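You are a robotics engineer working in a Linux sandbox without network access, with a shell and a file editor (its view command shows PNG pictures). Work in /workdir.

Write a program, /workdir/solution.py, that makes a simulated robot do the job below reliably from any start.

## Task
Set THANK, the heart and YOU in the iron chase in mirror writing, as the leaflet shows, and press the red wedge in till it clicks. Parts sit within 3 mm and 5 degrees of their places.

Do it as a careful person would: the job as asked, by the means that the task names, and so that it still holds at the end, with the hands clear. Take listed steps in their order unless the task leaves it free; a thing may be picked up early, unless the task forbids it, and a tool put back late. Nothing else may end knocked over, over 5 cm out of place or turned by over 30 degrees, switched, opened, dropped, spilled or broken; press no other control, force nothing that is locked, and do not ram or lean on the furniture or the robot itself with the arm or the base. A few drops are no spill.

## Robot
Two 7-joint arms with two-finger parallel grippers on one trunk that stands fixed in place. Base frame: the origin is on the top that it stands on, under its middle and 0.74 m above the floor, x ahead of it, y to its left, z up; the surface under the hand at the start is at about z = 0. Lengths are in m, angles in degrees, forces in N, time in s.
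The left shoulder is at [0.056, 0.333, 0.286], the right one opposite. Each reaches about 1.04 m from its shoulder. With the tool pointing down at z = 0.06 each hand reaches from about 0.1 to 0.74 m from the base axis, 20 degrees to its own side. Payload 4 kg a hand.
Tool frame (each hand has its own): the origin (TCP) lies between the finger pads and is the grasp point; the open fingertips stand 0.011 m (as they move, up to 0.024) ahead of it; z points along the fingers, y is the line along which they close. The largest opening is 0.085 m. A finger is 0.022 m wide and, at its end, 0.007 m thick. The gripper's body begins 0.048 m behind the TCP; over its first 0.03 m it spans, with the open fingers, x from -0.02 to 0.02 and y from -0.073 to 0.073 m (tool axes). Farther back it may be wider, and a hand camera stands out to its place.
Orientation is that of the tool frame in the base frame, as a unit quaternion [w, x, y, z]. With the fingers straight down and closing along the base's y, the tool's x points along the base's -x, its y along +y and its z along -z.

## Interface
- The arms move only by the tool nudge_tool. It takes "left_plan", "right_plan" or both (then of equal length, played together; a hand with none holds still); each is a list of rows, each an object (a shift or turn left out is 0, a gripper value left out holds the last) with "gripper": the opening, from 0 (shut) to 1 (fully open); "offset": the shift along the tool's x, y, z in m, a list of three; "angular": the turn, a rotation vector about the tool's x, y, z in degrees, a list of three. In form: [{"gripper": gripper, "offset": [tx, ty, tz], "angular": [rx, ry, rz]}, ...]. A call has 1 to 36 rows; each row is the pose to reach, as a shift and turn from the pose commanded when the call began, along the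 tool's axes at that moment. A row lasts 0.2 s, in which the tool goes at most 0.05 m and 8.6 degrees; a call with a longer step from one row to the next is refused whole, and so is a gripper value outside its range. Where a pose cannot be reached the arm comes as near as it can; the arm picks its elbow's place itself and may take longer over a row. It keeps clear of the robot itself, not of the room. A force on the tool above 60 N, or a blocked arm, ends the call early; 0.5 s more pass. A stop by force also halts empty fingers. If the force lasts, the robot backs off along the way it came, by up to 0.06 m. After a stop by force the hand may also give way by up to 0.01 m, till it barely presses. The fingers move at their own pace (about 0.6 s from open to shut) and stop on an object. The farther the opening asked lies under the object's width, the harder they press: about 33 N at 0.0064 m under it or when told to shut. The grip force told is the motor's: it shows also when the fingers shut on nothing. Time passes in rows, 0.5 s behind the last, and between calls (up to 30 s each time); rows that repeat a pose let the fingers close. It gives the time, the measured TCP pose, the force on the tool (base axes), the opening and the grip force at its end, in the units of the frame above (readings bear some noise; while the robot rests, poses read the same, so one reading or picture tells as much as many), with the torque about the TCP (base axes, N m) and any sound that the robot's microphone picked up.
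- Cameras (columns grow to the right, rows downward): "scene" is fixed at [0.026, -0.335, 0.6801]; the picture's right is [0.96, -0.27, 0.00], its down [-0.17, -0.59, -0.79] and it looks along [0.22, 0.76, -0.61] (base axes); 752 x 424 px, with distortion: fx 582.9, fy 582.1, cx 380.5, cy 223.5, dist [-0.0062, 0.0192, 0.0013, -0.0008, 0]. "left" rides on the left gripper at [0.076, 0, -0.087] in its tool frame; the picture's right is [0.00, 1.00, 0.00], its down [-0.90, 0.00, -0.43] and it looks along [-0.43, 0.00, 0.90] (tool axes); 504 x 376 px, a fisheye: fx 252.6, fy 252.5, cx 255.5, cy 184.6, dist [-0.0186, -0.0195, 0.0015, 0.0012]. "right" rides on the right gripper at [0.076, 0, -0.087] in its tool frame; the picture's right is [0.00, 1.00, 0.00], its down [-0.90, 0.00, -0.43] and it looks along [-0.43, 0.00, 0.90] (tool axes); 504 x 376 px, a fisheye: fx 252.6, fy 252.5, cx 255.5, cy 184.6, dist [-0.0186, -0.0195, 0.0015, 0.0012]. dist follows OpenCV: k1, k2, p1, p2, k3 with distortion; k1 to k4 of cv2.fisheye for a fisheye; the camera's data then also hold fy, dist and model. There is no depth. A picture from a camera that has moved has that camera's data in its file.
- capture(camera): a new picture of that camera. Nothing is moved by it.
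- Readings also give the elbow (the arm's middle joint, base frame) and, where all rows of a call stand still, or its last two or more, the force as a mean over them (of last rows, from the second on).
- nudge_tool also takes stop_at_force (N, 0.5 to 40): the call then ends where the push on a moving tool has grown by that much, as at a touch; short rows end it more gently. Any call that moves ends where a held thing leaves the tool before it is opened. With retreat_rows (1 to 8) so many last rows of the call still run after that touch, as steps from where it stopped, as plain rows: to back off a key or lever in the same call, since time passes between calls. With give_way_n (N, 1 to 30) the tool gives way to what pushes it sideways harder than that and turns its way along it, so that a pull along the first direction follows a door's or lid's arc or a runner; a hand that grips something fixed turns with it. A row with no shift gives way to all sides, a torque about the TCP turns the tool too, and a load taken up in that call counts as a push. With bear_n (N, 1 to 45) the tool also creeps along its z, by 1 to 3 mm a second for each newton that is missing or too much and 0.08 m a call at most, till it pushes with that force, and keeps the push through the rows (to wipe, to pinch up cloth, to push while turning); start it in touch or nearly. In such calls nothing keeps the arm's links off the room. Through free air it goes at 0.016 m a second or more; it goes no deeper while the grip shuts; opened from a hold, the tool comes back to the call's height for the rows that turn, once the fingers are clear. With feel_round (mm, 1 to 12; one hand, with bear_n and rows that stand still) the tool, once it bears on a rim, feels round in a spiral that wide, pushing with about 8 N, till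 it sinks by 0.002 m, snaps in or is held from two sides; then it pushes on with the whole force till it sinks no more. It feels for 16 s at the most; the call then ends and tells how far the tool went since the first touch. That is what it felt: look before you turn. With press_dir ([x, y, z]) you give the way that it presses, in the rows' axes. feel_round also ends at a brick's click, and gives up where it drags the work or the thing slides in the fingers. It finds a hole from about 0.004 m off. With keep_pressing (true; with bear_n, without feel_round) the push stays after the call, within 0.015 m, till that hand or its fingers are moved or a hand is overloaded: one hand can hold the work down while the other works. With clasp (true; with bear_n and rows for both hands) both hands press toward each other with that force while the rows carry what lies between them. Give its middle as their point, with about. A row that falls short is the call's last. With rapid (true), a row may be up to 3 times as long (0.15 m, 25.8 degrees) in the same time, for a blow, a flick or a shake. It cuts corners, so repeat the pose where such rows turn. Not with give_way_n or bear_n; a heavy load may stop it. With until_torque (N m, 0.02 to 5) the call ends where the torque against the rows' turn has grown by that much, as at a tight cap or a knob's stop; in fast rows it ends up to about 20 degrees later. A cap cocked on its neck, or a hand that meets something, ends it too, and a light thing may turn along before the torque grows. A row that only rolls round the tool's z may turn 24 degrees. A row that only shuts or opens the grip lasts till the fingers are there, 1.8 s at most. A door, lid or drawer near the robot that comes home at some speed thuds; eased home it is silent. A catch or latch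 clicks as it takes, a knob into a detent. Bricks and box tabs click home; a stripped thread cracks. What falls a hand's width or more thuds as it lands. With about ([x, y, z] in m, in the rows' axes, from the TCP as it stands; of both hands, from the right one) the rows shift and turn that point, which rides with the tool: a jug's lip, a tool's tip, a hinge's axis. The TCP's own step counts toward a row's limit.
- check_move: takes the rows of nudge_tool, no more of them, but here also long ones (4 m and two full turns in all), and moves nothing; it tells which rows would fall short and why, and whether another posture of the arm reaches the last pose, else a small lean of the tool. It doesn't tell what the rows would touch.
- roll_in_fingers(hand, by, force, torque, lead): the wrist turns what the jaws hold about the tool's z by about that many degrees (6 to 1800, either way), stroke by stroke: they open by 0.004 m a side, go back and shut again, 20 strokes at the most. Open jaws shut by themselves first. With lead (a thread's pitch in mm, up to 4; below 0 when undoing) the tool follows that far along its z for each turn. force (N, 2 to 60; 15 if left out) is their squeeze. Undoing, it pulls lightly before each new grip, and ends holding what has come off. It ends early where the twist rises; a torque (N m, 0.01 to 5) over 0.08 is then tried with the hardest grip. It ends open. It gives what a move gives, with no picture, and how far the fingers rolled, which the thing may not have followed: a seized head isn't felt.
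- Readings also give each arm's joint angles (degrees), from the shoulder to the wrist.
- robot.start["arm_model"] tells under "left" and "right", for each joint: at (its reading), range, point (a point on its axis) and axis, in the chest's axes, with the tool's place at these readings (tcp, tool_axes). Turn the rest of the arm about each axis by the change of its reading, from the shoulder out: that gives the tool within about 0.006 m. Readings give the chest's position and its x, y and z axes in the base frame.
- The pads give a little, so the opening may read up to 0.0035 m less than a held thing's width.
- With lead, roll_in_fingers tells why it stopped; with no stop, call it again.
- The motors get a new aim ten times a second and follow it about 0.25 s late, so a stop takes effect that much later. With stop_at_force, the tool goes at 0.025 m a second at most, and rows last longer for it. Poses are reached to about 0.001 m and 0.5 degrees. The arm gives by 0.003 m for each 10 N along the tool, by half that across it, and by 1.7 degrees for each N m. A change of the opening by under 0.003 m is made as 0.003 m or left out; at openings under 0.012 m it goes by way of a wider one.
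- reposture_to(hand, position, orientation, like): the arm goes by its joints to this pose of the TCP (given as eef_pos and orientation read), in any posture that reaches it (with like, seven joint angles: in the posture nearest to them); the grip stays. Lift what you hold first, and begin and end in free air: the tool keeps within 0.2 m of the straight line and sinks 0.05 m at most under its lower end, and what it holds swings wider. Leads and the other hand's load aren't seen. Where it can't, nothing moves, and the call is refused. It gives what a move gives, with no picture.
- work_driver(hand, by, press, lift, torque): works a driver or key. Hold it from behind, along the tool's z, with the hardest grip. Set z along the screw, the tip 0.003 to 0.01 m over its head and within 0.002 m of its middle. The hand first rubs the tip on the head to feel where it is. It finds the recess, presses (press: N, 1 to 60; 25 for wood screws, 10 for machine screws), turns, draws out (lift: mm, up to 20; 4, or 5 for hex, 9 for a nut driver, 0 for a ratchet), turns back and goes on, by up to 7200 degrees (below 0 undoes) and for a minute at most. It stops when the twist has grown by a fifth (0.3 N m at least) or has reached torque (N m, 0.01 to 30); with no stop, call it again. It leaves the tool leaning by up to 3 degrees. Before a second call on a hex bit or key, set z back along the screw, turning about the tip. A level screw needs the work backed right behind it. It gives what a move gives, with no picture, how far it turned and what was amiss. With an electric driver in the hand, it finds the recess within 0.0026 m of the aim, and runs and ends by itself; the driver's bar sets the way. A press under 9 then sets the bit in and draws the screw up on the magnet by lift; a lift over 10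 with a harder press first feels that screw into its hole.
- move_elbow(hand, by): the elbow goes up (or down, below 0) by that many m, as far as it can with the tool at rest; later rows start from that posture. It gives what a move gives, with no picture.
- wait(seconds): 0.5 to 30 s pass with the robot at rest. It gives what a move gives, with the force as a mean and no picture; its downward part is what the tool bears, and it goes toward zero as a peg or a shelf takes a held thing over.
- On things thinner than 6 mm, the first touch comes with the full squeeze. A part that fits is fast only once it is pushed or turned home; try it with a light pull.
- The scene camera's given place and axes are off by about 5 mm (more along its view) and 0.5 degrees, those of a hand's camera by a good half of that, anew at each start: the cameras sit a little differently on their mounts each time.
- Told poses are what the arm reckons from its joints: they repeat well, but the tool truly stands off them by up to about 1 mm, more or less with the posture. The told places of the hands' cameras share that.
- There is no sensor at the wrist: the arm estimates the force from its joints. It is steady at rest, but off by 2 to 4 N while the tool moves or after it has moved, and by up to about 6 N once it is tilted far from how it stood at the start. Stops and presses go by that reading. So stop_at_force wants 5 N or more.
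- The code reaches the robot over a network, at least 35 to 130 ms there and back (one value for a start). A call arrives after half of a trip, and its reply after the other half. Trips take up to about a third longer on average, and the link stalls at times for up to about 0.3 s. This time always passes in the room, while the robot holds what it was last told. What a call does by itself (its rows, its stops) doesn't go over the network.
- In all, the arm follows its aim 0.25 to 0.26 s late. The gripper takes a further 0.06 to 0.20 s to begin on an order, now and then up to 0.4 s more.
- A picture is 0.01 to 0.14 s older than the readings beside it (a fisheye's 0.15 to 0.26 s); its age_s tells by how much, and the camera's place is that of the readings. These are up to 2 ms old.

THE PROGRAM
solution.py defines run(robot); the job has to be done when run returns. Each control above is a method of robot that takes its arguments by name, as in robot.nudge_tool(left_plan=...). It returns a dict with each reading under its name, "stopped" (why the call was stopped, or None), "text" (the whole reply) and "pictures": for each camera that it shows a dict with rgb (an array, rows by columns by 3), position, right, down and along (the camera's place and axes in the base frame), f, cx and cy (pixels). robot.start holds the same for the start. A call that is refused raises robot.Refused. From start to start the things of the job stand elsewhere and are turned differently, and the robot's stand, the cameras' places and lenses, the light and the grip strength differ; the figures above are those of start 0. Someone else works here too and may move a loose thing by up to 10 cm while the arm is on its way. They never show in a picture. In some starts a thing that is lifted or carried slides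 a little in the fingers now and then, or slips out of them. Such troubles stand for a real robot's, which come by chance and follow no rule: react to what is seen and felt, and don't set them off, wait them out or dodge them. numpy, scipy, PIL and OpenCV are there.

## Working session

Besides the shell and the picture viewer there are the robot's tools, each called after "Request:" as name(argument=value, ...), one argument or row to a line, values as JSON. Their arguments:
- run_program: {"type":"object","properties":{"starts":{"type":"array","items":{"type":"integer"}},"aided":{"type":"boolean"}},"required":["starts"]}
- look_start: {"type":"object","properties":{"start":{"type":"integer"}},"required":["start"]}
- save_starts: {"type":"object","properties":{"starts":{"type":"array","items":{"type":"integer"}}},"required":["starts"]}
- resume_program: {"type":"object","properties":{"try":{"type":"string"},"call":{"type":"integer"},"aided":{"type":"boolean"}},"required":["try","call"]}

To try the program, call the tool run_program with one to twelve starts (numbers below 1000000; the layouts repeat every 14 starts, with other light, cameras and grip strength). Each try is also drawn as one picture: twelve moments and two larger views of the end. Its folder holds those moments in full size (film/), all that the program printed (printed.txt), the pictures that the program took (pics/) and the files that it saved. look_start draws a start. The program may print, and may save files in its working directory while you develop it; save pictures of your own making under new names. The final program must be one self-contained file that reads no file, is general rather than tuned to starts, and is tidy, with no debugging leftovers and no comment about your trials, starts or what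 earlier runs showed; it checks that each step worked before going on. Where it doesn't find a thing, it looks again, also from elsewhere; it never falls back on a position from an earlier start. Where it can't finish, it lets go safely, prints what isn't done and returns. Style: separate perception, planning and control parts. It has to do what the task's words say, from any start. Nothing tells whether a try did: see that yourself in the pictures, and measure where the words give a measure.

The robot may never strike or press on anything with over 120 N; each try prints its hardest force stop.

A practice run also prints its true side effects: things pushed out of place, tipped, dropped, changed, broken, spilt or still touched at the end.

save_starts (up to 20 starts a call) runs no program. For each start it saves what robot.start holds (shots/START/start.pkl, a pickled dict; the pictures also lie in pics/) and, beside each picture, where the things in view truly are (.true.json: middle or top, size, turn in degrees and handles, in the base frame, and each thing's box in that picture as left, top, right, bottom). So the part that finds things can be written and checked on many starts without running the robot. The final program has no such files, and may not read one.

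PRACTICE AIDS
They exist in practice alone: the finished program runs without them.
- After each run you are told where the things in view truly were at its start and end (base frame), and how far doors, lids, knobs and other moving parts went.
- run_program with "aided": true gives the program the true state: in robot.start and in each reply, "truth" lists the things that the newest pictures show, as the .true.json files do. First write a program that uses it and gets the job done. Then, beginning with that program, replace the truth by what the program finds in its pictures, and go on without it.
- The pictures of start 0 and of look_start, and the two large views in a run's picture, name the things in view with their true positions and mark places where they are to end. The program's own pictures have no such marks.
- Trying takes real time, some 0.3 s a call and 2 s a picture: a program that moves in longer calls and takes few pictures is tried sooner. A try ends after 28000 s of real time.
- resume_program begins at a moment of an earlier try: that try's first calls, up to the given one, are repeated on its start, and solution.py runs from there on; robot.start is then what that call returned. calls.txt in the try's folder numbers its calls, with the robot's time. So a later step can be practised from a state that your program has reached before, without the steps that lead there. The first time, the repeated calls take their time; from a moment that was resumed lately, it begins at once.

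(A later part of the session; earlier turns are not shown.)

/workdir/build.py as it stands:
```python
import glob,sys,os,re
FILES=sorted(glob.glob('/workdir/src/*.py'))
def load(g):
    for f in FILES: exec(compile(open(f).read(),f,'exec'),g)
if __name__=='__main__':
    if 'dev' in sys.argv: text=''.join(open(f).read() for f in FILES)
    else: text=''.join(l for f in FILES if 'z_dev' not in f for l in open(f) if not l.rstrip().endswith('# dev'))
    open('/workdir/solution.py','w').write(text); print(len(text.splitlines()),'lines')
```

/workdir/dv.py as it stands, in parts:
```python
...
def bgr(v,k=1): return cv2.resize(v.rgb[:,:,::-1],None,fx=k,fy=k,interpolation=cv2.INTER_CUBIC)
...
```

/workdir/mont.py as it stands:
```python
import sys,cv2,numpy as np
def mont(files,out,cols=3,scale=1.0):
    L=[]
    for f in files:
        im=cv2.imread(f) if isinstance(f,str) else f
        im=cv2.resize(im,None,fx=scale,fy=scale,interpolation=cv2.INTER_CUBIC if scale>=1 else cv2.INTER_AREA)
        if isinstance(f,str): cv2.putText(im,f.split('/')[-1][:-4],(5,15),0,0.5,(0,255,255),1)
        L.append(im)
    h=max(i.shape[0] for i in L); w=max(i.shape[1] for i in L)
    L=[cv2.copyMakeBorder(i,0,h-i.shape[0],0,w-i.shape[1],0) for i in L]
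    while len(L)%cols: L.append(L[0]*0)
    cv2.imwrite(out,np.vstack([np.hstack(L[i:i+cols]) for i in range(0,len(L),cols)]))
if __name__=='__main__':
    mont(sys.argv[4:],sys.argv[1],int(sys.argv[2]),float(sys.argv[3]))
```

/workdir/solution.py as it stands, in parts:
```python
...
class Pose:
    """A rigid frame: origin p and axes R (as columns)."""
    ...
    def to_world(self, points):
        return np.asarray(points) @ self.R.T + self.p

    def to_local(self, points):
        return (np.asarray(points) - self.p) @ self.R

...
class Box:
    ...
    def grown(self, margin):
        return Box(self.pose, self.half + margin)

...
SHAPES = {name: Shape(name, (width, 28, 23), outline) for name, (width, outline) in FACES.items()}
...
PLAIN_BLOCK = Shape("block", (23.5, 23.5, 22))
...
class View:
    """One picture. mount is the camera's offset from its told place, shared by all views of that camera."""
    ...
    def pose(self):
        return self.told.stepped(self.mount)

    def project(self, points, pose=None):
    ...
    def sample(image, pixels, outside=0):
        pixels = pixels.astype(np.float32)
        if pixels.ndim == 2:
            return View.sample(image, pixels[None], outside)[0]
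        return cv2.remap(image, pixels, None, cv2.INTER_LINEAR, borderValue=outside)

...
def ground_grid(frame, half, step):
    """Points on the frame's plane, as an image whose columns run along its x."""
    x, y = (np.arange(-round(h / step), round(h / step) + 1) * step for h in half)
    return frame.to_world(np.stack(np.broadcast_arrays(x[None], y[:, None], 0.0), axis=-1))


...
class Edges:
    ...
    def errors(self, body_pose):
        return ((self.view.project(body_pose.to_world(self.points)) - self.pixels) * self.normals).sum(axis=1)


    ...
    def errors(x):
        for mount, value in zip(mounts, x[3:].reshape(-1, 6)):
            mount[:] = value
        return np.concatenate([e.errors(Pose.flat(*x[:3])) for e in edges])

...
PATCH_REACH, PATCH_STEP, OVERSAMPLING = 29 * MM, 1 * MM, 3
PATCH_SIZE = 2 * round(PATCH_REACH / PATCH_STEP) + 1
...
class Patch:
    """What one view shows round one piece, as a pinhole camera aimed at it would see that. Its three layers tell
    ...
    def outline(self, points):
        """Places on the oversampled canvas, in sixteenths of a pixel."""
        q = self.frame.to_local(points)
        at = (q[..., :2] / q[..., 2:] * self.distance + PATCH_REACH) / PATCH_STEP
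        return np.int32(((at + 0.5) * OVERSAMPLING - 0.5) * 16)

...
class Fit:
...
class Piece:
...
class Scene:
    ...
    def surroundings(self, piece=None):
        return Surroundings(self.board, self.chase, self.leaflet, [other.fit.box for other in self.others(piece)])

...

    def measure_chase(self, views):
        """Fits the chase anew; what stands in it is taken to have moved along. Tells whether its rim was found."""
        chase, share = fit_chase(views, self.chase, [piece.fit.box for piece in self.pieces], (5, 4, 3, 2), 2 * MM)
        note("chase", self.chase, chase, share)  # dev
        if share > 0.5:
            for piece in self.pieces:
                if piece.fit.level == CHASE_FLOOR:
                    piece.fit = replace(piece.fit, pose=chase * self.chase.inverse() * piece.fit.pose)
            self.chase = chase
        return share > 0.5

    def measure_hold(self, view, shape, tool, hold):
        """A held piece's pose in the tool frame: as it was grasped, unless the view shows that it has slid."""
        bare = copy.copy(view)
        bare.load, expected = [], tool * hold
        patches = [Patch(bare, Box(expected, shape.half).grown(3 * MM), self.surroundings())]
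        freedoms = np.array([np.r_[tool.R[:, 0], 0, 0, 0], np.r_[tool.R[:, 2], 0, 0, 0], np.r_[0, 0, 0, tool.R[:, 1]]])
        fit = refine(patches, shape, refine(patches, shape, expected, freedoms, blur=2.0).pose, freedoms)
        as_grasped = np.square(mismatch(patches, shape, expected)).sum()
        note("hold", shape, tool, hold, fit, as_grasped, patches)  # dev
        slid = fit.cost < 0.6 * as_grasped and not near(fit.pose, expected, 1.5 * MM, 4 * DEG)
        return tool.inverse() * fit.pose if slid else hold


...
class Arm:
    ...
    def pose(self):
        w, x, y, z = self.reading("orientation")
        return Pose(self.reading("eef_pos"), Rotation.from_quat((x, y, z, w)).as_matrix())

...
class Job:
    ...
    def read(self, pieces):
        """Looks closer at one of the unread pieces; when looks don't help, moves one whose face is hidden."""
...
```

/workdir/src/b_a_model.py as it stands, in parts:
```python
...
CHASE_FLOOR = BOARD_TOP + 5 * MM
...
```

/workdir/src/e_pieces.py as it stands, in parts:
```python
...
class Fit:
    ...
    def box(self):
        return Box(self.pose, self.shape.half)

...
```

Request:
run_program(
  starts=[0,11],
)

```text
start 0: the program ran to its end; ended at 244 s after 150 calls; force stops 0; side effects: none; picture: runs/012_start0/film.png
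truly, at the start (base frame, m): letter t block middle [0.258, -0.004, 0.021], turned 74.0 degrees; letter h block middle [0.144, 0.192, 0.017], turned 111.0 degrees; letter a block middle [0.2, 0.304, 0.021], turned 112.0 degrees; letter n block middle [0.178, 0.461, 0.021], turned -108.0 degrees; letter k block middle [0.391, 0.551, 0.021], turned 169.0 degrees; heart block middle [0.338, 0.459, 0.021], turned 90.0 degrees; letter y block middle [0.272, 0.605, 0.021], turned 177.0 degrees; letter o block middle [0.17, 0.596, 0.021], turned -140.0 degrees; letter u block middle [0.23, 0.119, 0.021], turned 14.0 degrees; locking wedge middle [0.142, 0.136, 0.015], turned 114.0 degrees; letter s block middle [0.326, 0.115, 0.021], turned -87.0 degrees; wood type leaflet middle [0.5, 0.3, 0.133], turned -90.0 degrees; iron chase middle [0.256, 0.3, 0.017], turned -90.0 degrees; wood type project board middle [0.276, 0.3, 0.005], turned -90.0 degrees; letter e block middle [0.261, 0.555, 0.021], turned -2.0 degrees; yellow rainbow t-shirt middle [0.294, -0.249, 0.033], its own corners (two of the hem, then the upper outer ends) [[0.228, -0.252, 0.002], [0.284, -0.254, 0.001], [0.322, -0.347, 0.001], [0.236, -0.171, 0.006]], the middle of its top edge [0.377, -0.255, 0.002], 20% lying open
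truly, at the end (base frame, m): letter t block middle [0.256, 0.202, 0.026], turned -90.0 degrees; letter h block middle [0.256, 0.223, 0.026], turned -90.0 degrees; letter a block middle [0.256, 0.258, 0.026], turned -88.0 degrees; letter n block middle [0.178, 0.461, 0.021], turned -108.0 degrees; letter k block middle [0.391, 0.551, 0.021], turned 169.0 degrees; heart block middle [0.338, 0.459, 0.021], turned 90.0 degrees; letter y block middle [0.272, 0.605, 0.021], turned 177.0 degrees; letter o block middle [0.17, 0.596, 0.021], turned -140.0 degrees; letter u block middle [0.23, 0.119, 0.021], turned 14.0 degrees; locking wedge middle [0.142, 0.136, 0.015], turned 114.0 degrees; yellow rainbow t-shirt middle [0.294, -0.249, 0.033], its own corners (two of the hem, then the upper outer ends) [[0.228, -0.252, 0.002], [0.284, -0.254, 0.001], [0.322, -0.347, 0.001], [0.236, -0.171, 0.006]], the middle of its top edge [0.377, -0.255, 0.002], 20% lying open; letter e block middle [0.261, 0.555, 0.021], turned -2.0 degrees; iron chase middle [0.256, 0.3, 0.017], turned -90.0 degrees; wood type project board middle [0.276, 0.3, 0.005], turned -90.0 degrees
rim: err[0.8, -0.1, 1.3] a0.2 F[0.1, 0.1, 0.4] [] 
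156 entry: err[0.1, -0.2, 0.5] a0.2 F[0.4, -0.3, 0.3] [np.float64(0.0), 0.0025] 
157 slid: err[0.0, 0.7, 1.2] a0.2 F[-0.2, -0.5, 0.0] [] 
160 confirm: H d[-0.1, 1.1, -0.0] r[-0.0, 0.0, 1.2] miss0.39 vis0.93
160 identify: H[257.0, 223.0, 26.0] up[0.0, -0.0, 1.0] y-89 L14 n1 miss0.39 rival U 1.46
160 action: --- A pieces hw?OYUSEKNATH
165 step: A[201.0, 305.0, 20.0] up[0.0, 0.0, 1.0] y111 L9 right w23 tilt 0>0 to A[187.0, 315.0, 20.0] up[0.0, 0.0, 1.0] y180 L9
168 confirm: A d[-0.9, 0.1, 0.0] r[0.0, 0.0, 0.5] miss0.07 vis0.96
168 identify: A[201.0, 305.0, 20.0] up[0.0, 0.0, 1.0] y112 L9 n4 miss0.07 rival Y 1.89
175 picked: A err[0.5, 0.3, 0.2] short0.5 w23.1
179 hold: A d[-0.0, 1.4, -0.6] r[-1.1, -0.0, 0.0] cost 22/35/328
183 touch: err[-0.1, 0.4, 0.2] a0.2 F[-0.2, -0.1, 1.1] [] 
187 confirm: A d[-0.8, 0.7, 0.0] r[-0.0, -0.0, 0.4] miss0.06 vis0.96
187 identify: A[187.0, 315.0, 20.0] up[0.0, 0.0, 1.0] y-180 L9 n1 miss0.06 rival Y 2.80
187 action: --- A pieces hw?OYUSEKNTHA
188 step: A[187.0, 315.0, 20.0] up[-0.0, -0.0, 1.0] y-180 L9 right w28 tilt 6>6 to A[257.0, 245.0, 26.0] up[0.0, 0.0, 1.0] y-90 L14
192 confirm: A d[0.2, -0.3, -0.0] r[-0.0, -0.0, 0.4] miss0.09 vis0.95
192 identify: A[187.0, 315.0, 20.0] up[0.0, 0.0, 1.0] y-180 L9 n2 miss0.08 rival Y 2.25
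198 picked: A err[0.0, 0.0, -0.0] short0.6 w27.9
203 hold: A d[10.2, -0.0, -15.2] r[-0.0, 8.3, 0.0] cost 49/132/57
203 chase: d[0.0, 0.4, 0.0] r[0.0, 0.0, 0.0] share0.85
207 over rim: err[-0.1, 0.0, -0.1] a0.4 F[1.1, 0.8, -0.1] [] 
208 entry: err[-0.2, -0.3, -0.2] a0.4 F[0.0, 0.5, -0.9] [np.float64(0.0), 0.0025] 
209 slid: err[-0.1, 0.1, 0.4] a0.4 F[-0.1, 0.4, -0.2] [] 
212 identify: A[257.0, 258.0, 26.0] up[0.0, 0.0, 1.0] y-89 L14 n1 miss1.10 rival Y 1.36
212 confirm: A d[-1.7, -0.3, -0.0] r[-0.0, 0.0, 0.4] miss0.63 vis0.90
212 identify: U[258.0, 250.0, 26.0] up[0.0, 0.0, 1.0] y-78 L14 n1 miss0.31 rival H 1.02
212 action: --- A pieces hw?OYUSEKNTHU?
221 confirm: wedge d[0.6, -1.0, -0.1] r[-0.3, -0.4, 1.7] miss0.04 vis0.99
221 identify: wedge[142.0, 136.0, 15.0] up[-0.2, -0.3, 0.9] y114 LNone n4 miss0.04 rival wedge 1.54
221 action: --- A pieces hwOYUSEKNTHU?
234 confirm: U d[-0.0, -0.6, 0.0] r[0.0, 0.0, -19.7] miss0.44 vis0.74
234 identify: A[256.0, 256.0, 30.0] up[-0.0, -0.3, 0.9] y-85 LNone n1 miss0.16 rival Y 1.29
234 action: --- A pieces hwOYUSEKNTHA
234 step: A[256.0, 256.0, 30.0] up[-0.0, -0.3, 0.9] y-85 LNone none
Not finished: A can't be reached.

start 11: the program ran to its end; ended at 796 s after 562 calls; force stops 0; side effects: none; picture: runs/012_start11/film.png
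truly, at the start (base frame, m): letter t block middle [0.255, 0.005, 0.021], turned -36.0 degrees; letter h block middle [0.395, 0.009, 0.021], turned 137.0 degrees; letter a block middle [0.144, 0.184, 0.016], turned -92.0 degrees; letter n block middle [0.348, 0.623, 0.016], turned -177.0 degrees; letter k block middle [0.294, 0.604, 0.021], turned 108.0 degrees; heart block middle [0.326, 0.485, 0.021], turned -87.0 degrees; letter y block middle [0.181, 0.295, 0.021], turned 145.0 degrees; letter o block middle [0.183, 0.608, 0.021], turned -113.0 degrees; letter u block middle [0.35, -0.006, 0.021], turned -85.0 degrees; locking wedge middle [0.246, 0.116, 0.019], turned -160.0 degrees; letter s block middle [0.326, 0.115, 0.021], turned -87.0 degrees; wood type leaflet middle [0.5, 0.3, 0.133], turned -90.0 degrees; letter e block middle [0.261, 0.555, 0.021], turned -2.0 degrees; iron chase middle [0.256, 0.3, 0.017], turned -90.0 degrees; wood type project board middle [0.276, 0.3, 0.005], turned -90.0 degrees; yellow rainbow t-shirt middle [0.294, -0.249, 0.033], its own corners (two of the hem, then the upper outer ends) [[0.228, -0.252, 0.002], [0.284, -0.254, 0.001], [0.322, -0.347, 0.001], [0.236, -0.171, 0.006]], the middle of its top edge [0.377, -0.255, 0.002], 20% lying open
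truly, at the end (base frame, m): letter t block middle [0.257, 0.202, 0.026], turned -90.0 degrees; letter h block middle [0.257, 0.222, 0.026], turned -90.0 degrees; letter a block middle [0.257, 0.244, 0.026], turned -90.0 degrees; letter n block middle [0.257, 0.267, 0.026], turned -90.0 degrees; letter k block middle [0.257, 0.288, 0.026], turned -90.0 degrees; heart block middle [0.257, 0.312, 0.026], turned -90.0 degrees; letter y block middle [0.257, 0.336, 0.026], turned -90.0 degrees; letter o block middle [0.256, 0.358, 0.026], turned 90.0 degrees; letter u block middle [0.257, 0.378, 0.026], turned -90.0 degrees; locking wedge middle [0.257, 0.398, 0.026], turned -90.0 degrees; yellow rainbow t-shirt middle [0.294, -0.249, 0.033], its own corners (two of the hem, then the upper outer ends) [[0.228, -0.252, 0.002], [0.284, -0.254, 0.001], [0.322, -0.347, 0.001], [0.236, -0.171, 0.006]], the middle of its top edge [0.377, -0.255, 0.002], 20% lying open; letter e block middle [0.261, 0.555, 0.021], turned -2.0 degrees; iron chase middle [0.257, 0.3, 0.017], turned -90.0 degrees; wood type project board middle [0.276, 0.3, 0.005], turned -90.0 degrees
al wedge 1.61
588 picked: wedge err[-0.2, -0.2, 1.0] short0.8 w28.1
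592 hold: wedge d[9.1, 0.0, -21.3] r[-0.0, -18.5, -0.0] cost 38/79/17
592 chase: d[0.3, -0.1, 0.0] r[0.0, 0.0, 0.1] share0.88
596 over rim: err[0.1, 0.5, 0.1] a0.2 F[-2.9, -0.5, -1.3] [] 
597 entry: err[-0.6, 0.2, 0.7] a0.2 F[-1.0, -1.6, 0.1] [np.float64(0.0), 0] 
600 confirm: wedge d[2.2, 1.1, 0.0] r[0.0, 0.0, -1.4] miss1.56 vis0.86
600 identify: wedge[257.0, 396.0, 28.0] up[0.0, 1.0, 0.0] y-87 L14 n1 miss1.18 rival wedge 1.00
600 action: --- wedge pieces SETHANKhYOU
605 identify: E[281.0, 558.0, 23.0] up[0.0, -1.0, 0.0] y-173 L9 n1 miss0.34 rival K 1.02
605 action: --- wedge pieces SETHANKhYOUE?
617 confirm: E d[1.6, 0.0, -0.4] r[0.0, -14.5, 0.0] miss10.87 vis0.94
617 identify: E[281.0, 558.0, 23.0] up[0.0, -1.0, 0.0] y-161 L9 n1 miss10.75 rival E 0.82
617 action: --- wedge pieces SETHANKhYOU
620 action: --- wedge pieces SETHANKhYOU
623 action: --- wedge pieces SETHANKhYOU
630 action: --- wedge pieces SETHANKhYOU
633 action: --- wedge pieces SETHANKhYOU
636 action: --- wedge pieces SETHANKhYOU
644 action: --- wedge pieces SETHANKhYOU
651 action: --- wedge pieces SETHANKhYOU
660 action: --- wedge pieces SETHANKhYOU
666 action: --- wedge pieces SETHANKhYOU
670 action: --- wedge pieces SETHANKhYOU
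674 action: --- wedge pieces SETHANKhYOU
679 action: --- wedge pieces SETHANKhYOU
686 action: --- wedge pieces SETHANKhYOU
690 action: --- wedge pieces SETHANKhYOU
693 identify: wedge[255.0, 414.0, 19.0] up[0.0, 0.0, -1.0] y-87 L9 n1 miss0.36 rival wedge 1.22
693 action: --- wedge pieces SETHANKhYOUw?
693 action: --- wedge pieces SETHANKhYOUw?
697 gone: wedge[255.0, 414.0, 19.0] up[0.0, 0.0, -1.0] y-87 L9 [1.5727e+02 6.0780e+01 1.5000e-01]
697 action: --- wedge pieces SETHANKhYOU
701 action: --- wedge pieces SETHANKhYOU
704 action: --- wedge pieces SETHANKhYOU
709 action: --- wedge pieces SETHANKhYOU
714 action: --- wedge pieces SETHANKhYOU
722 action: --- wedge pieces SETHANKhYOU
728 action: --- wedge pieces SETHANKhYOU
733 action: --- wedge pieces SETHANKhYOU
738 action: --- wedge pieces SETHANKhYOU
748 action: --- wedge pieces SETHANKhYOU
757 action: --- wedge pieces SETHANKhYOU
759 action: --- wedge pieces SETHANKhYOU
763 action: --- wedge pieces SETHANKhYOU
767 action: --- wedge pieces SETHANKhYOU
772 action: --- wedge pieces SETHANKhYOU
774 action: --- wedge pieces SETHANKhYOU
783 action: --- wedge pieces SETHANKhYOU
790 action: --- wedge pieces SETHANKhYOU
Not finished: wedge wasn't found.
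```

```bash
cd /workdir; grep -E "hold|entry|over rim|chase|stopped|check" runs/012_start11/printed.txt | cut -c1-150 | head -70; grep -A3 slid runs/012_start11/printed.txt | grep -E "confirm|ident" | cut -c1-150
```

```text
91 hold: T d[-1.2, -0.0, 1.4] r[0.0, -3.8, 0.0] cost 38/44/417
91 chase: d[0.0, 0.0, 0.0] r[0.0, 0.0, -0.1] share0.87
95 over rim: err[-0.5, 0.2, -0.5] a0.2 F[0.4, -1.2, -0.7] [] 
96 entry: err[0.0, 0.4, 0.5] a0.2 F[-0.5, -1.6, 0.8] [np.float64(0.0), 0.0025] 
125 hold: H d[3.3, 0.0, -1.4] r[-0.0, -3.3, -0.0] cost 42/47/205
125 chase: d[0.0, 0.1, 0.0] r[0.0, 0.0, -0.0] share0.96
129 over rim: err[0.0, 0.4, 0.4] a0.4 F[-1.4, -1.1, -1.1] [] 
130 entry: err[-0.3, 0.0, 0.1] a0.2 F[-2.2, -0.5, -1.6] [np.float64(0.0), 0.0025] 
186 hold: A d[-0.0, 0.3, -1.4] r[-2.9, 0.0, -0.0] cost 26/29/371
209 hold: A d[6.4, -0.0, -8.9] r[0.0, 2.5, 0.0] cost 33/60/49
209 chase: d[0.0, -0.1, 0.0] r[0.0, 0.0, 0.0] share0.92
213 over rim: err[-0.1, 0.2, -0.9] a0.3 F[-0.6, -1.6, -1.5] [] 
214 entry: err[-0.2, -0.3, -0.9] a0.3 F[-0.9, -0.4, -2.6] [np.float64(0.0), 0.0025] 
229 hold: A d[5.2, -0.0, -10.0] r[-0.0, 4.5, 0.0] cost 32/52/59
229 chase: d[0.0, 0.3, 0.0] r[0.0, 0.0, 0.1] share0.84
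233 over rim: err[-0.1, 0.1, 0.1] a0.3 F[-3.9, -0.7, 0.1] [] 
234 entry: err[0.0, -0.0, 0.6] a0.2 F[-4.9, 0.2, 3.7] [np.float64(0.0), 0.0025] 
265 hold: N d[0.0, -0.5, -1.6] r[-7.0, -0.0, -0.0] cost 11/60/459
269 stopped: left [1.0, 0.1, 1.1] F[-0.2, -0.4, 1.7] stopped in row 10 (left hand): the force on the tool changed by as much as was asked; the command
292 hold: N d[4.3, 0.0, -5.8] r[-0.0, 2.5, 0.0] cost 19/33/32
292 chase: d[0.0, 0.0, 0.0] r[0.0, 0.0, 0.0] share0.90
295 over rim: err[0.5, -0.4, -0.1] a0.3 F[-1.4, -0.1, -0.2] [] 
297 entry: err[-0.1, -0.2, 0.1] a0.2 F[-5.1, -1.4, -0.5] [np.float64(0.0), 0.0025] 
313 hold: N d[2.6, -0.0, -4.6] r[0.0, 1.9, -0.0] cost 20/29/36
313 chase: d[0.0, 0.1, 0.0] r[0.0, 0.0, -0.0] share0.87
317 over rim: err[-0.2, -0.6, 0.3] a0.2 F[-1.3, -2.1, -0.2] [] 
318 entry: err[0.0, -0.6, 0.3] a0.2 F[-2.3, -1.2, 0.1] [np.float64(0.0), 0.0025] 
346 hold: K d[-2.8, 0.0, -3.1] r[-0.0, -0.4, 0.0] cost 18/34/235
375 hold: K d[2.9, -0.0, -5.9] r[0.0, 2.7, -0.0] cost 16/29/28
375 chase: d[0.7, 0.0, 0.0] r[0.0, 0.0, 0.0] share0.93
378 over rim: err[0.2, 0.2, -0.9] a0.5 F[-0.4, -2.1, -0.8] [] 
380 entry: err[-0.1, 0.1, -0.2] a0.4 F[-2.8, 1.3, -0.4] [np.float64(0.0), 0.0025] 
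395 hold: K d[0.1, 0.0, -1.0] r[0.0, -1.8, -0.0] cost 28/35/24
395 chase: d[-0.0, 0.3, 0.0] r[0.0, 0.0, 0.1] share0.93
399 over rim: err[-0.1, 0.1, -0.0] a0.4 F[-0.9, -1.4, -0.1] [] 
400 entry: err[-0.2, 0.7, 0.9] a0.4 F[-1.4, -0.2, 2.1] [np.float64(0.0), 0.0025] 
427 hold: heart d[0.0, -2.5, -1.6] r[2.8, -0.0, 0.0] cost 27/64/601
455 hold: heart d[5.6, 0.0, -10.5] r[-0.0, 3.3, -0.0] cost 75/96/119
455 chase: d[0.2, -0.2, 0.0] r[0.0, 0.0, -0.0] share0.92
459 over rim: err[-0.1, 0.3, -0.2] a0.2 F[-0.3, -0.8, -0.3] [] 
460 entry: err[-0.0, 0.6, 0.8] a0.2 F[-1.6, -1.4, 1.2] [np.float64(0.0), 0.0025] 
483 hold: Y d[1.2, 0.0, -1.6] r[0.0, -1.2, -0.0] cost 50/57/47
483 chase: d[0.1, -0.0, 0.0] r[0.0, 0.0, 0.1] share0.86
487 over rim: err[-0.3, 0.5, 0.5] a0.4 F[-0.6, -2.3, -0.2] [] 
488 entry: err[-0.6, -0.4, 1.1] a0.4 F[-1.3, -1.5, 0.3] [np.float64(0.0), 0.0025] 
516 hold: O d[0.8, 0.0, 0.3] r[0.0, 0.2, 0.0] cost 17/31/337
520 stopped: left [0.5, -0.1, 1.3] F[-0.7, 0.9, 0.3] stopped in row 10 (left hand): the force on the tool changed by as much as was asked; the command
543 hold: O d[-0.8, -0.0, -2.9] r[-0.0, -1.9, -0.0] cost 19/26/42
543 chase: d[-0.4, -0.0, 0.0] r[0.0, 0.0, -0.0] share0.86
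547 over rim: err[-0.1, -0.5, 0.1] a0.3 F[-1.0, -0.4, -1.3] [] 
548 entry: err[-0.1, -0.8, 0.2] a0.3 F[-1.5, -0.3, 0.6] [np.float64(0.0), 0.0025] 
568 hold: U d[2.4, 0.0, -5.5] r[-0.0, 3.3, 0.0] cost 23/29/78
568 chase: d[0.3, 0.3, 0.0] r[0.0, 0.0, 0.0] share0.74
572 over rim: err[0.3, 0.1, 0.2] a0.2 F[-2.5, -1.2, -0.7] [] 
573 entry: err[-0.3, -0.5, -0.1] a0.2 F[-0.7, -1.2, -1.1] [np.float64(0.0), 0.0025] 
592 hold: wedge d[9.1, 0.0, -21.3] r[-0.0, -18.5, -0.0] cost 38/79/17
592 chase: d[0.3, -0.1, 0.0] r[0.0, 0.0, 0.1] share0.88
596 over rim: err[0.1, 0.5, 0.1] a0.2 F[-2.9, -0.5, -1.3] [] 
597 entry: err[-0.6, 0.2, 0.7] a0.2 F[-1.0, -1.6, 0.1] [np.float64(0.0), 0] 
101 confirm: T d[-0.4, -0.2, 0.0] r[0.0, -0.0, -1.1] miss0.06 vis0.92
101 identify: T[256.0, 202.0, 26.0] up[0.0, -0.0, 1.0] y-91 L14 n1 miss0.06 rival T 4.20
134 confirm: H d[1.1, 1.0, -0.0] r[-0.0, -0.0, -0.9] miss0.46 vis0.92
134 identify: H[258.0, 222.0, 26.0] up[-0.0, -0.0, 1.0] y-89 L14 n1 miss0.48 rival E 1.31
218 confirm: A d[-4.8, 0.4, 0.0] r[-0.0, -0.0, -0.0] miss0.08 vis0.91
218 identify: A[257.0, 251.0, 26.0] up[-0.0, -0.0, 1.0] y-89 L14 n1 miss0.08 rival Y 3.36
239 confirm: A d[0.1, 0.6, -0.0] r[0.0, 0.0, 1.5] miss0.20 vis0.93
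239 identify: A[258.0, 245.0, 26.0] up[-0.0, -0.0, 1.0] y-90 L14 n1 miss0.20 rival Y 2.19
303 confirm: N d[-2.8, 0.7, 0.0] r[0.0, 0.0, 0.1] miss0.18 vis0.93
303 identify: N[258.0, 272.0, 26.0] up[-0.0, -0.0, 1.0] y-89 L14 n1 miss0.19 rival H 1.76
323 confirm: N d[-0.6, 1.0, 0.0] r[0.0, 0.0, 0.2] miss0.23 vis0.93
323 identify: N[258.0, 269.0, 26.0] up[0.0, 0.0, 1.0] y-90 L14 n1 miss0.23 rival H 1.70
384 confirm: K d[-3.6, 0.5, -0.0] r[-0.0, 0.0, 1.6] miss0.15 vis0.92
384 identify: K[258.0, 292.0, 26.0] up[0.0, -0.0, 1.0] y-89 L14 n1 miss0.14 rival Y 2.99
405 confirm: K d[0.2, 0.7, -0.0] r[0.0, 0.0, 0.8] miss0.23 vis0.93
405 identify: K[258.0, 288.0, 26.0] up[-0.0, -0.0, 1.0] y-90 L14 n1 miss0.22 rival T 1.99
465 confirm: heart d[0.7, 0.5, -0.0] r[-0.0, 0.0, 0.4] miss0.16 vis0.94
465 identify: heart[258.0, 311.0, 26.0] up[0.0, -0.0, 1.0] y-89 L14 n1 miss0.16 rival heart 1.67
492 confirm: Y d[1.2, 0.3, 0.0] r[-0.0, 0.0, 0.1] miss0.13 vis0.93
492 identify: Y[258.0, 336.0, 26.0] up[0.0, -0.0, 1.0] y-90 L14 n1 miss0.13 rival T 1.75
553 confirm: O d[0.2, -0.4, 0.0] r[-0.0, -0.0, 1.0] miss0.24 vis0.93
553 identify: O[257.0, 359.0, 26.0] up[0.0, 0.0, 1.0] y90 L14 n1 miss0.24 rival U 1.63
577 confirm: U d[0.2, 0.7, 0.0] r[-0.0, 0.0, 0.8] miss0.16 vis0.98
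577 identify: U[257.0, 378.0, 26.0] up[0.0, -0.0, 1.0] y-90 L14 n1 miss0.16 rival O 2.12
```

View /workdir/runs/012_start11/film.png

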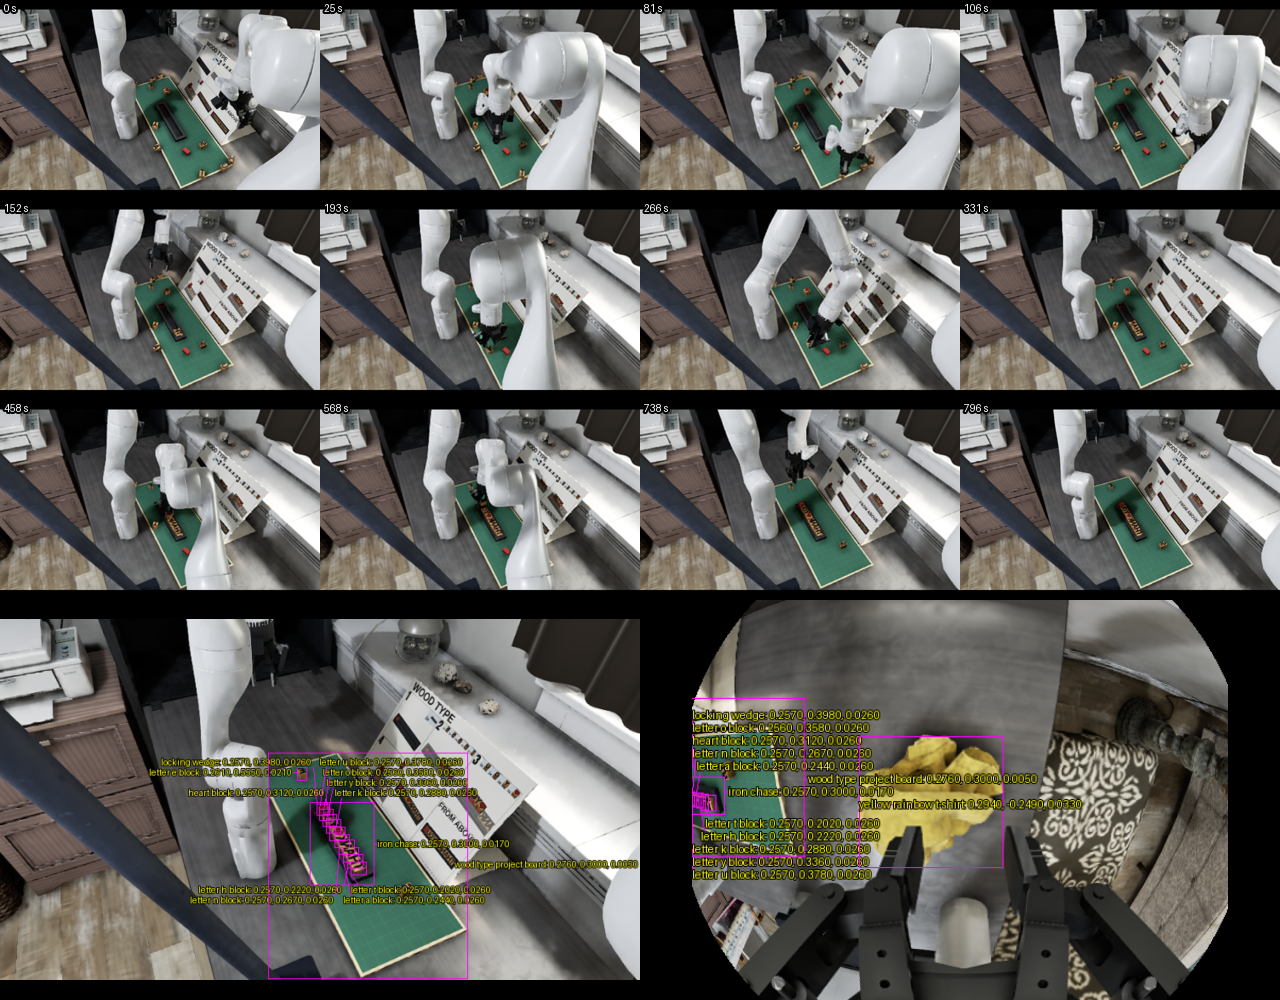

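```bash
cd /workdir && cat > snap.py <<'E'
# replays a run with its own solution.py and stores the perception events
import sys,pickle,os,io,contextlib,numpy as np
def snap(run):
    d=f'/workdir/runs/{run}'; import types
    m=types.ModuleType('sol'); sys.modules['sol']=m; g=m.__dict__
    src=open(d+'/solution.py').read().replace('open("log.txt", "a")','open("/dev/null", "a")'); exec(compile(src,d+'/solution.py','exec'),g)
    start,log=pickle.load(open(d+'/log.pkl','rb')); it=iter(log)
    class R:
        replay=True; Refused=RuntimeError
        def __getattr__(s,name):
            def call(**k):
                n,_,r=next(it); assert n==name,(n,name); return r
            return call
    r=R(); r.start=start; ev=[]
    P=lambda p:(p.p,p.R); B=lambda b:(P(b.pose),b.half)
    F=lambda f:(f.shape.name,P(f.pose),f.level)
    def VW(v): return dict(rgb=v.rgb,told=P(v.told),focal=v.focal,centre=v.centre,dist=v.dist,fisheye=v.fisheye,mount=v.mount.copy(),hand=[B(b) for b in v.hand],load=[B(b) for b in v.load])
    vws={}
    def V(v):
        if id(v) not in vws: vws[id(v)]=(v,VW(v))
        return vws[id(v)][1]
    def state(sc): return dict(board=P(sc.board),chase=P(sc.chase),leaflet=P(sc.leaflet),pieces=[(F(p.fit),p.read,[V(v) for v in p.views],p.moves) for p in sc.pieces])
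    S=g['Scene']
    def wrap(name,f):
        o=getattr(S,name)
        def w(self,*a,**k):
            ev.append(dict(kind=name,t=g['CLOCK'][0],scene=state(self),**f(self,*a))); return o(self,*a,**k)
        setattr(S,name,w)
    wrap('confirm',lambda sc,p,v:dict(index=sc.pieces.index(p) if p in sc.pieces else None,fit=F(p.fit),view=V(v)))
    wrap('take_in',lambda sc,v:dict(view=V(v)))
    wrap('measure_chase',lambda sc,vs:dict(views=[V(v) for v in vs]))
    wrap('measure_hold',lambda sc,v,shape,tool,hold:dict(view=V(v),shape=shape.name,tool=P(tool),hold=P(hold)))
    try:
        with contextlib.redirect_stdout(io.StringIO()): g['run'](r)
    except (AssertionError,StopIteration,RuntimeError) as e: print('diverged',repr(e),g['CLOCK'])
    pickle.dump(ev,open(d+'/events.pkl','wb')); print(run,len(ev))
for run in sys.argv[1:]: snap(run)
E
cat >> dv.py <<'E'
def ev_view(d,cache={}):
    if id(d) not in cache:
        v=View.__new__(View); v.__dict__.update(d); v.told=Pose(*d['told']); v.hand=[Box(Pose(*p),h) for p,h in d['hand']]; v.load=[Box(Pose(*p),h) for p,h in d['load']]; v.tag=''
        cache[id(d)]=(d,v)
    return cache[id(d)][1]
def ev_fit(f): return Fit(SHAPES.get(f[0],PLAIN_BLOCK),Pose(*f[1]),level=f[2])
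def ev_scene(e):
    s=e['scene']; sc=Scene(Pose(*s['board']),Pose(*s['chase']),Pose(*s['leaflet']))
    sc.pieces=[Piece(ev_fit(f),[ev_view(v) for v in vs],read,moves=mv) for f,read,vs,mv in s['pieces']]
    return sc
def events(run): return pickle.load(open(f'/workdir/runs/{run}/events.pkl','rb'))
def showfit(p,fit,label=''):
    P=ground_grid(Pose(p.frame.p+p.frame.R[:,2]*p.distance,p.frame.R),(PATCH_REACH,)*2,PATCH_STEP/2)
    im=p.view.sample(p.view.rgb,p.view.project(P))[:,:,::-1].copy(); im=np.uint8(255*(im/255.)**0.55); raw=im.copy()
    o=lambda x:np.int32(((p.outline(x)/16+0.5)/OVERSAMPLING-0.5)*2*8)
    cv2.polylines(im,[cv2.convexHull(o(fit.pose.to_world(fit.shape.body)))],True,(255,255,0),1,cv2.LINE_AA,3)
    if fit.shape.face.size and fit.pose.to_local(p.frame.p)[2]>0: cv2.polylines(im,[o(fit.pose.to_world(fit.shape.face[2]))],True,(255,0,255),1,cv2.LINE_AA,3)
    e=p.errors(fit.shape,fit.pose).reshape(PATCH_SIZE,PATCH_SIZE,-1)[:,:,:3]; s=cv2.resize(np.uint8(np.clip(128+e[:,:,::-1]*200,0,255)),im.shape[:2])
    w=cv2.resize(np.uint8(np.clip(np.dstack([1-p.weight.reshape(PATCH_SIZE,-1)/p.worth,p.seen[:,0].reshape(PATCH_SIZE,-1)*0.8,p.seen[:,0].reshape(PATCH_SIZE,-1)*0.8]),0,1)*255),im.shape[:2])
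    im=np.vstack([np.hstack([raw,im]),np.hstack([w,s])]); cv2.putText(im,label,(2,12),0,0.42,(0,255,255),1); return im
E
export OMP_NUM_THREADS=1 OPENBLAS_NUM_THREADS=1; time (python3 snap.py 012_start0 & python3 snap.py 012_start11; wait)
cat > t.py <<'E'
from dv import *
ims=[]
for run in ('012_start0','012_start11'):
    for e in events(run):
        if e['kind']=='measure_hold':
            sc=ev_scene(e); v=copy.copy(ev_view(e['view'])); v.load=[]; sh=SHAPES[e['shape']]; ex=Pose(*e['tool'])*Pose(*e['hold'])
            p=Patch(v,Box(ex,sh.half).grown(0.003),sc.surroundings()); ims.append(showfit(p,Fit(sh,ex),f"{e['t']:.0f} {sh.name}"))
mont(ims[:24],'v/a.png',6)
E
python3 t.py
```

```text
diverged RuntimeError('generator raised StopIteration') [234.1]
012_start0 37
diverged RuntimeError('generator raised StopIteration') [790.3]
012_start11 165
real	1m25.672s
user	2m6.784s
sys	0m1.272s
```

View /workdir/v/a.png

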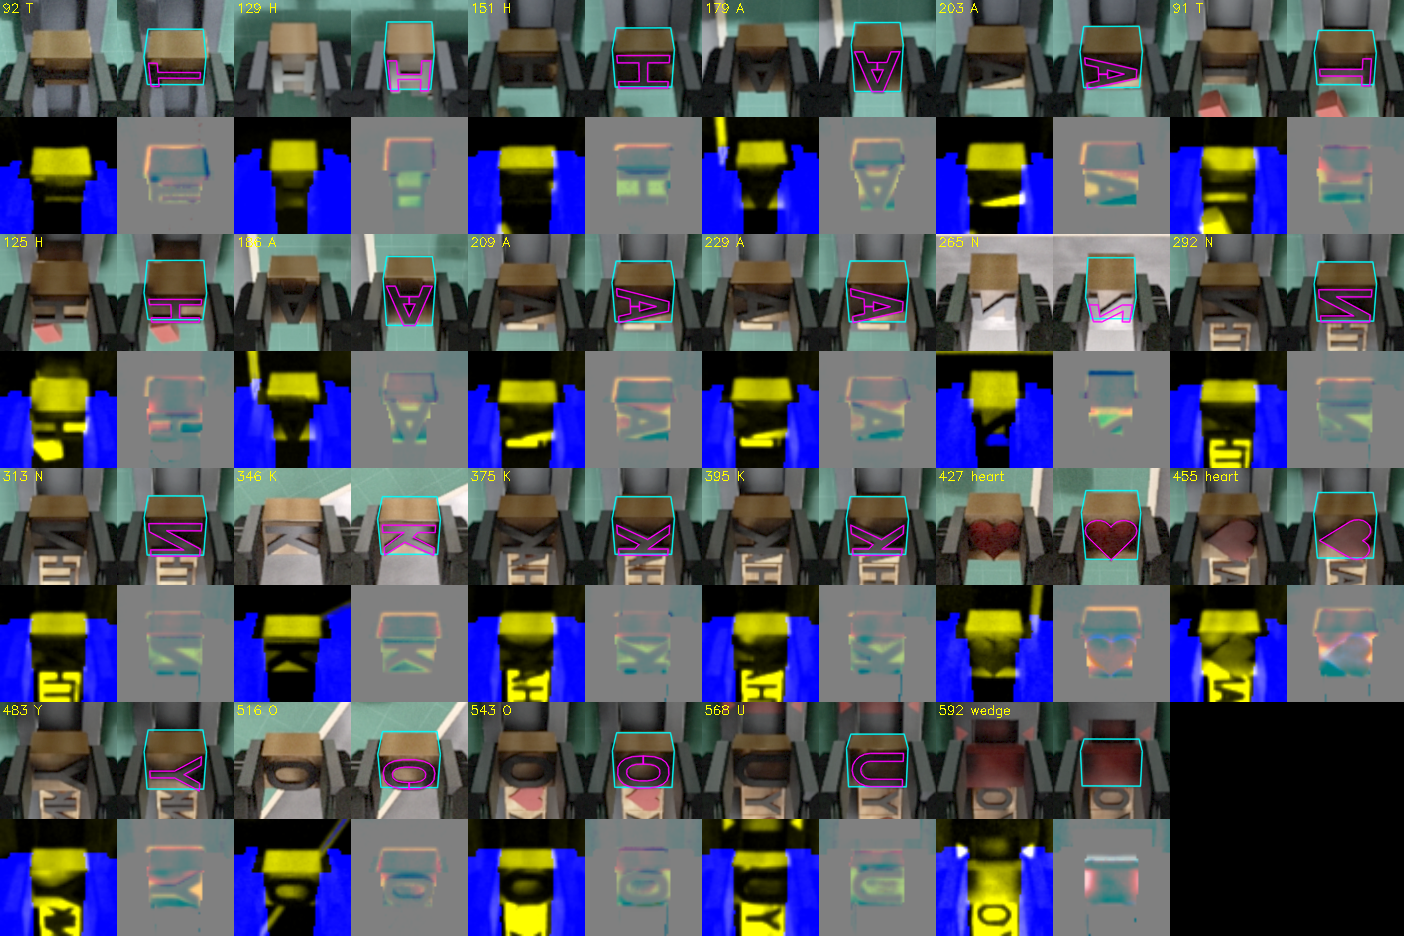

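```bash
cd /workdir && cat > t.py <<'E'
from dv import *
ims=[]
for run in ('012_start0','012_start11'):
    for e in events(run):
        if e['kind']=='confirm' and e['fit'][2]==CHASE_FLOOR:
            sc=ev_scene(e); v=ev_view(e['view']); f=ev_fit(e['fit']); pc=sc.pieces[e['index']] if e['index'] is not None else None
            p=Patch(v,f.box.grown(0.003),sc.surroundings(pc)); ims.append(showfit(p,f,f"{e['t']:.0f} {f.shape.name}"))
            last=v
mont(ims[:24],'v/a.png',6)
a=cv2.imread('v/a.png'); b=np.uint8(255*(bgr(last)/255.)**0.6); b=cv2.copyMakeBorder(b,0,0,0,a.shape[1]-b.shape[1],0); cv2.imwrite('v/a.png',np.vstack([a,b]))
E
python3 t.py
```

```text
(no output)
```

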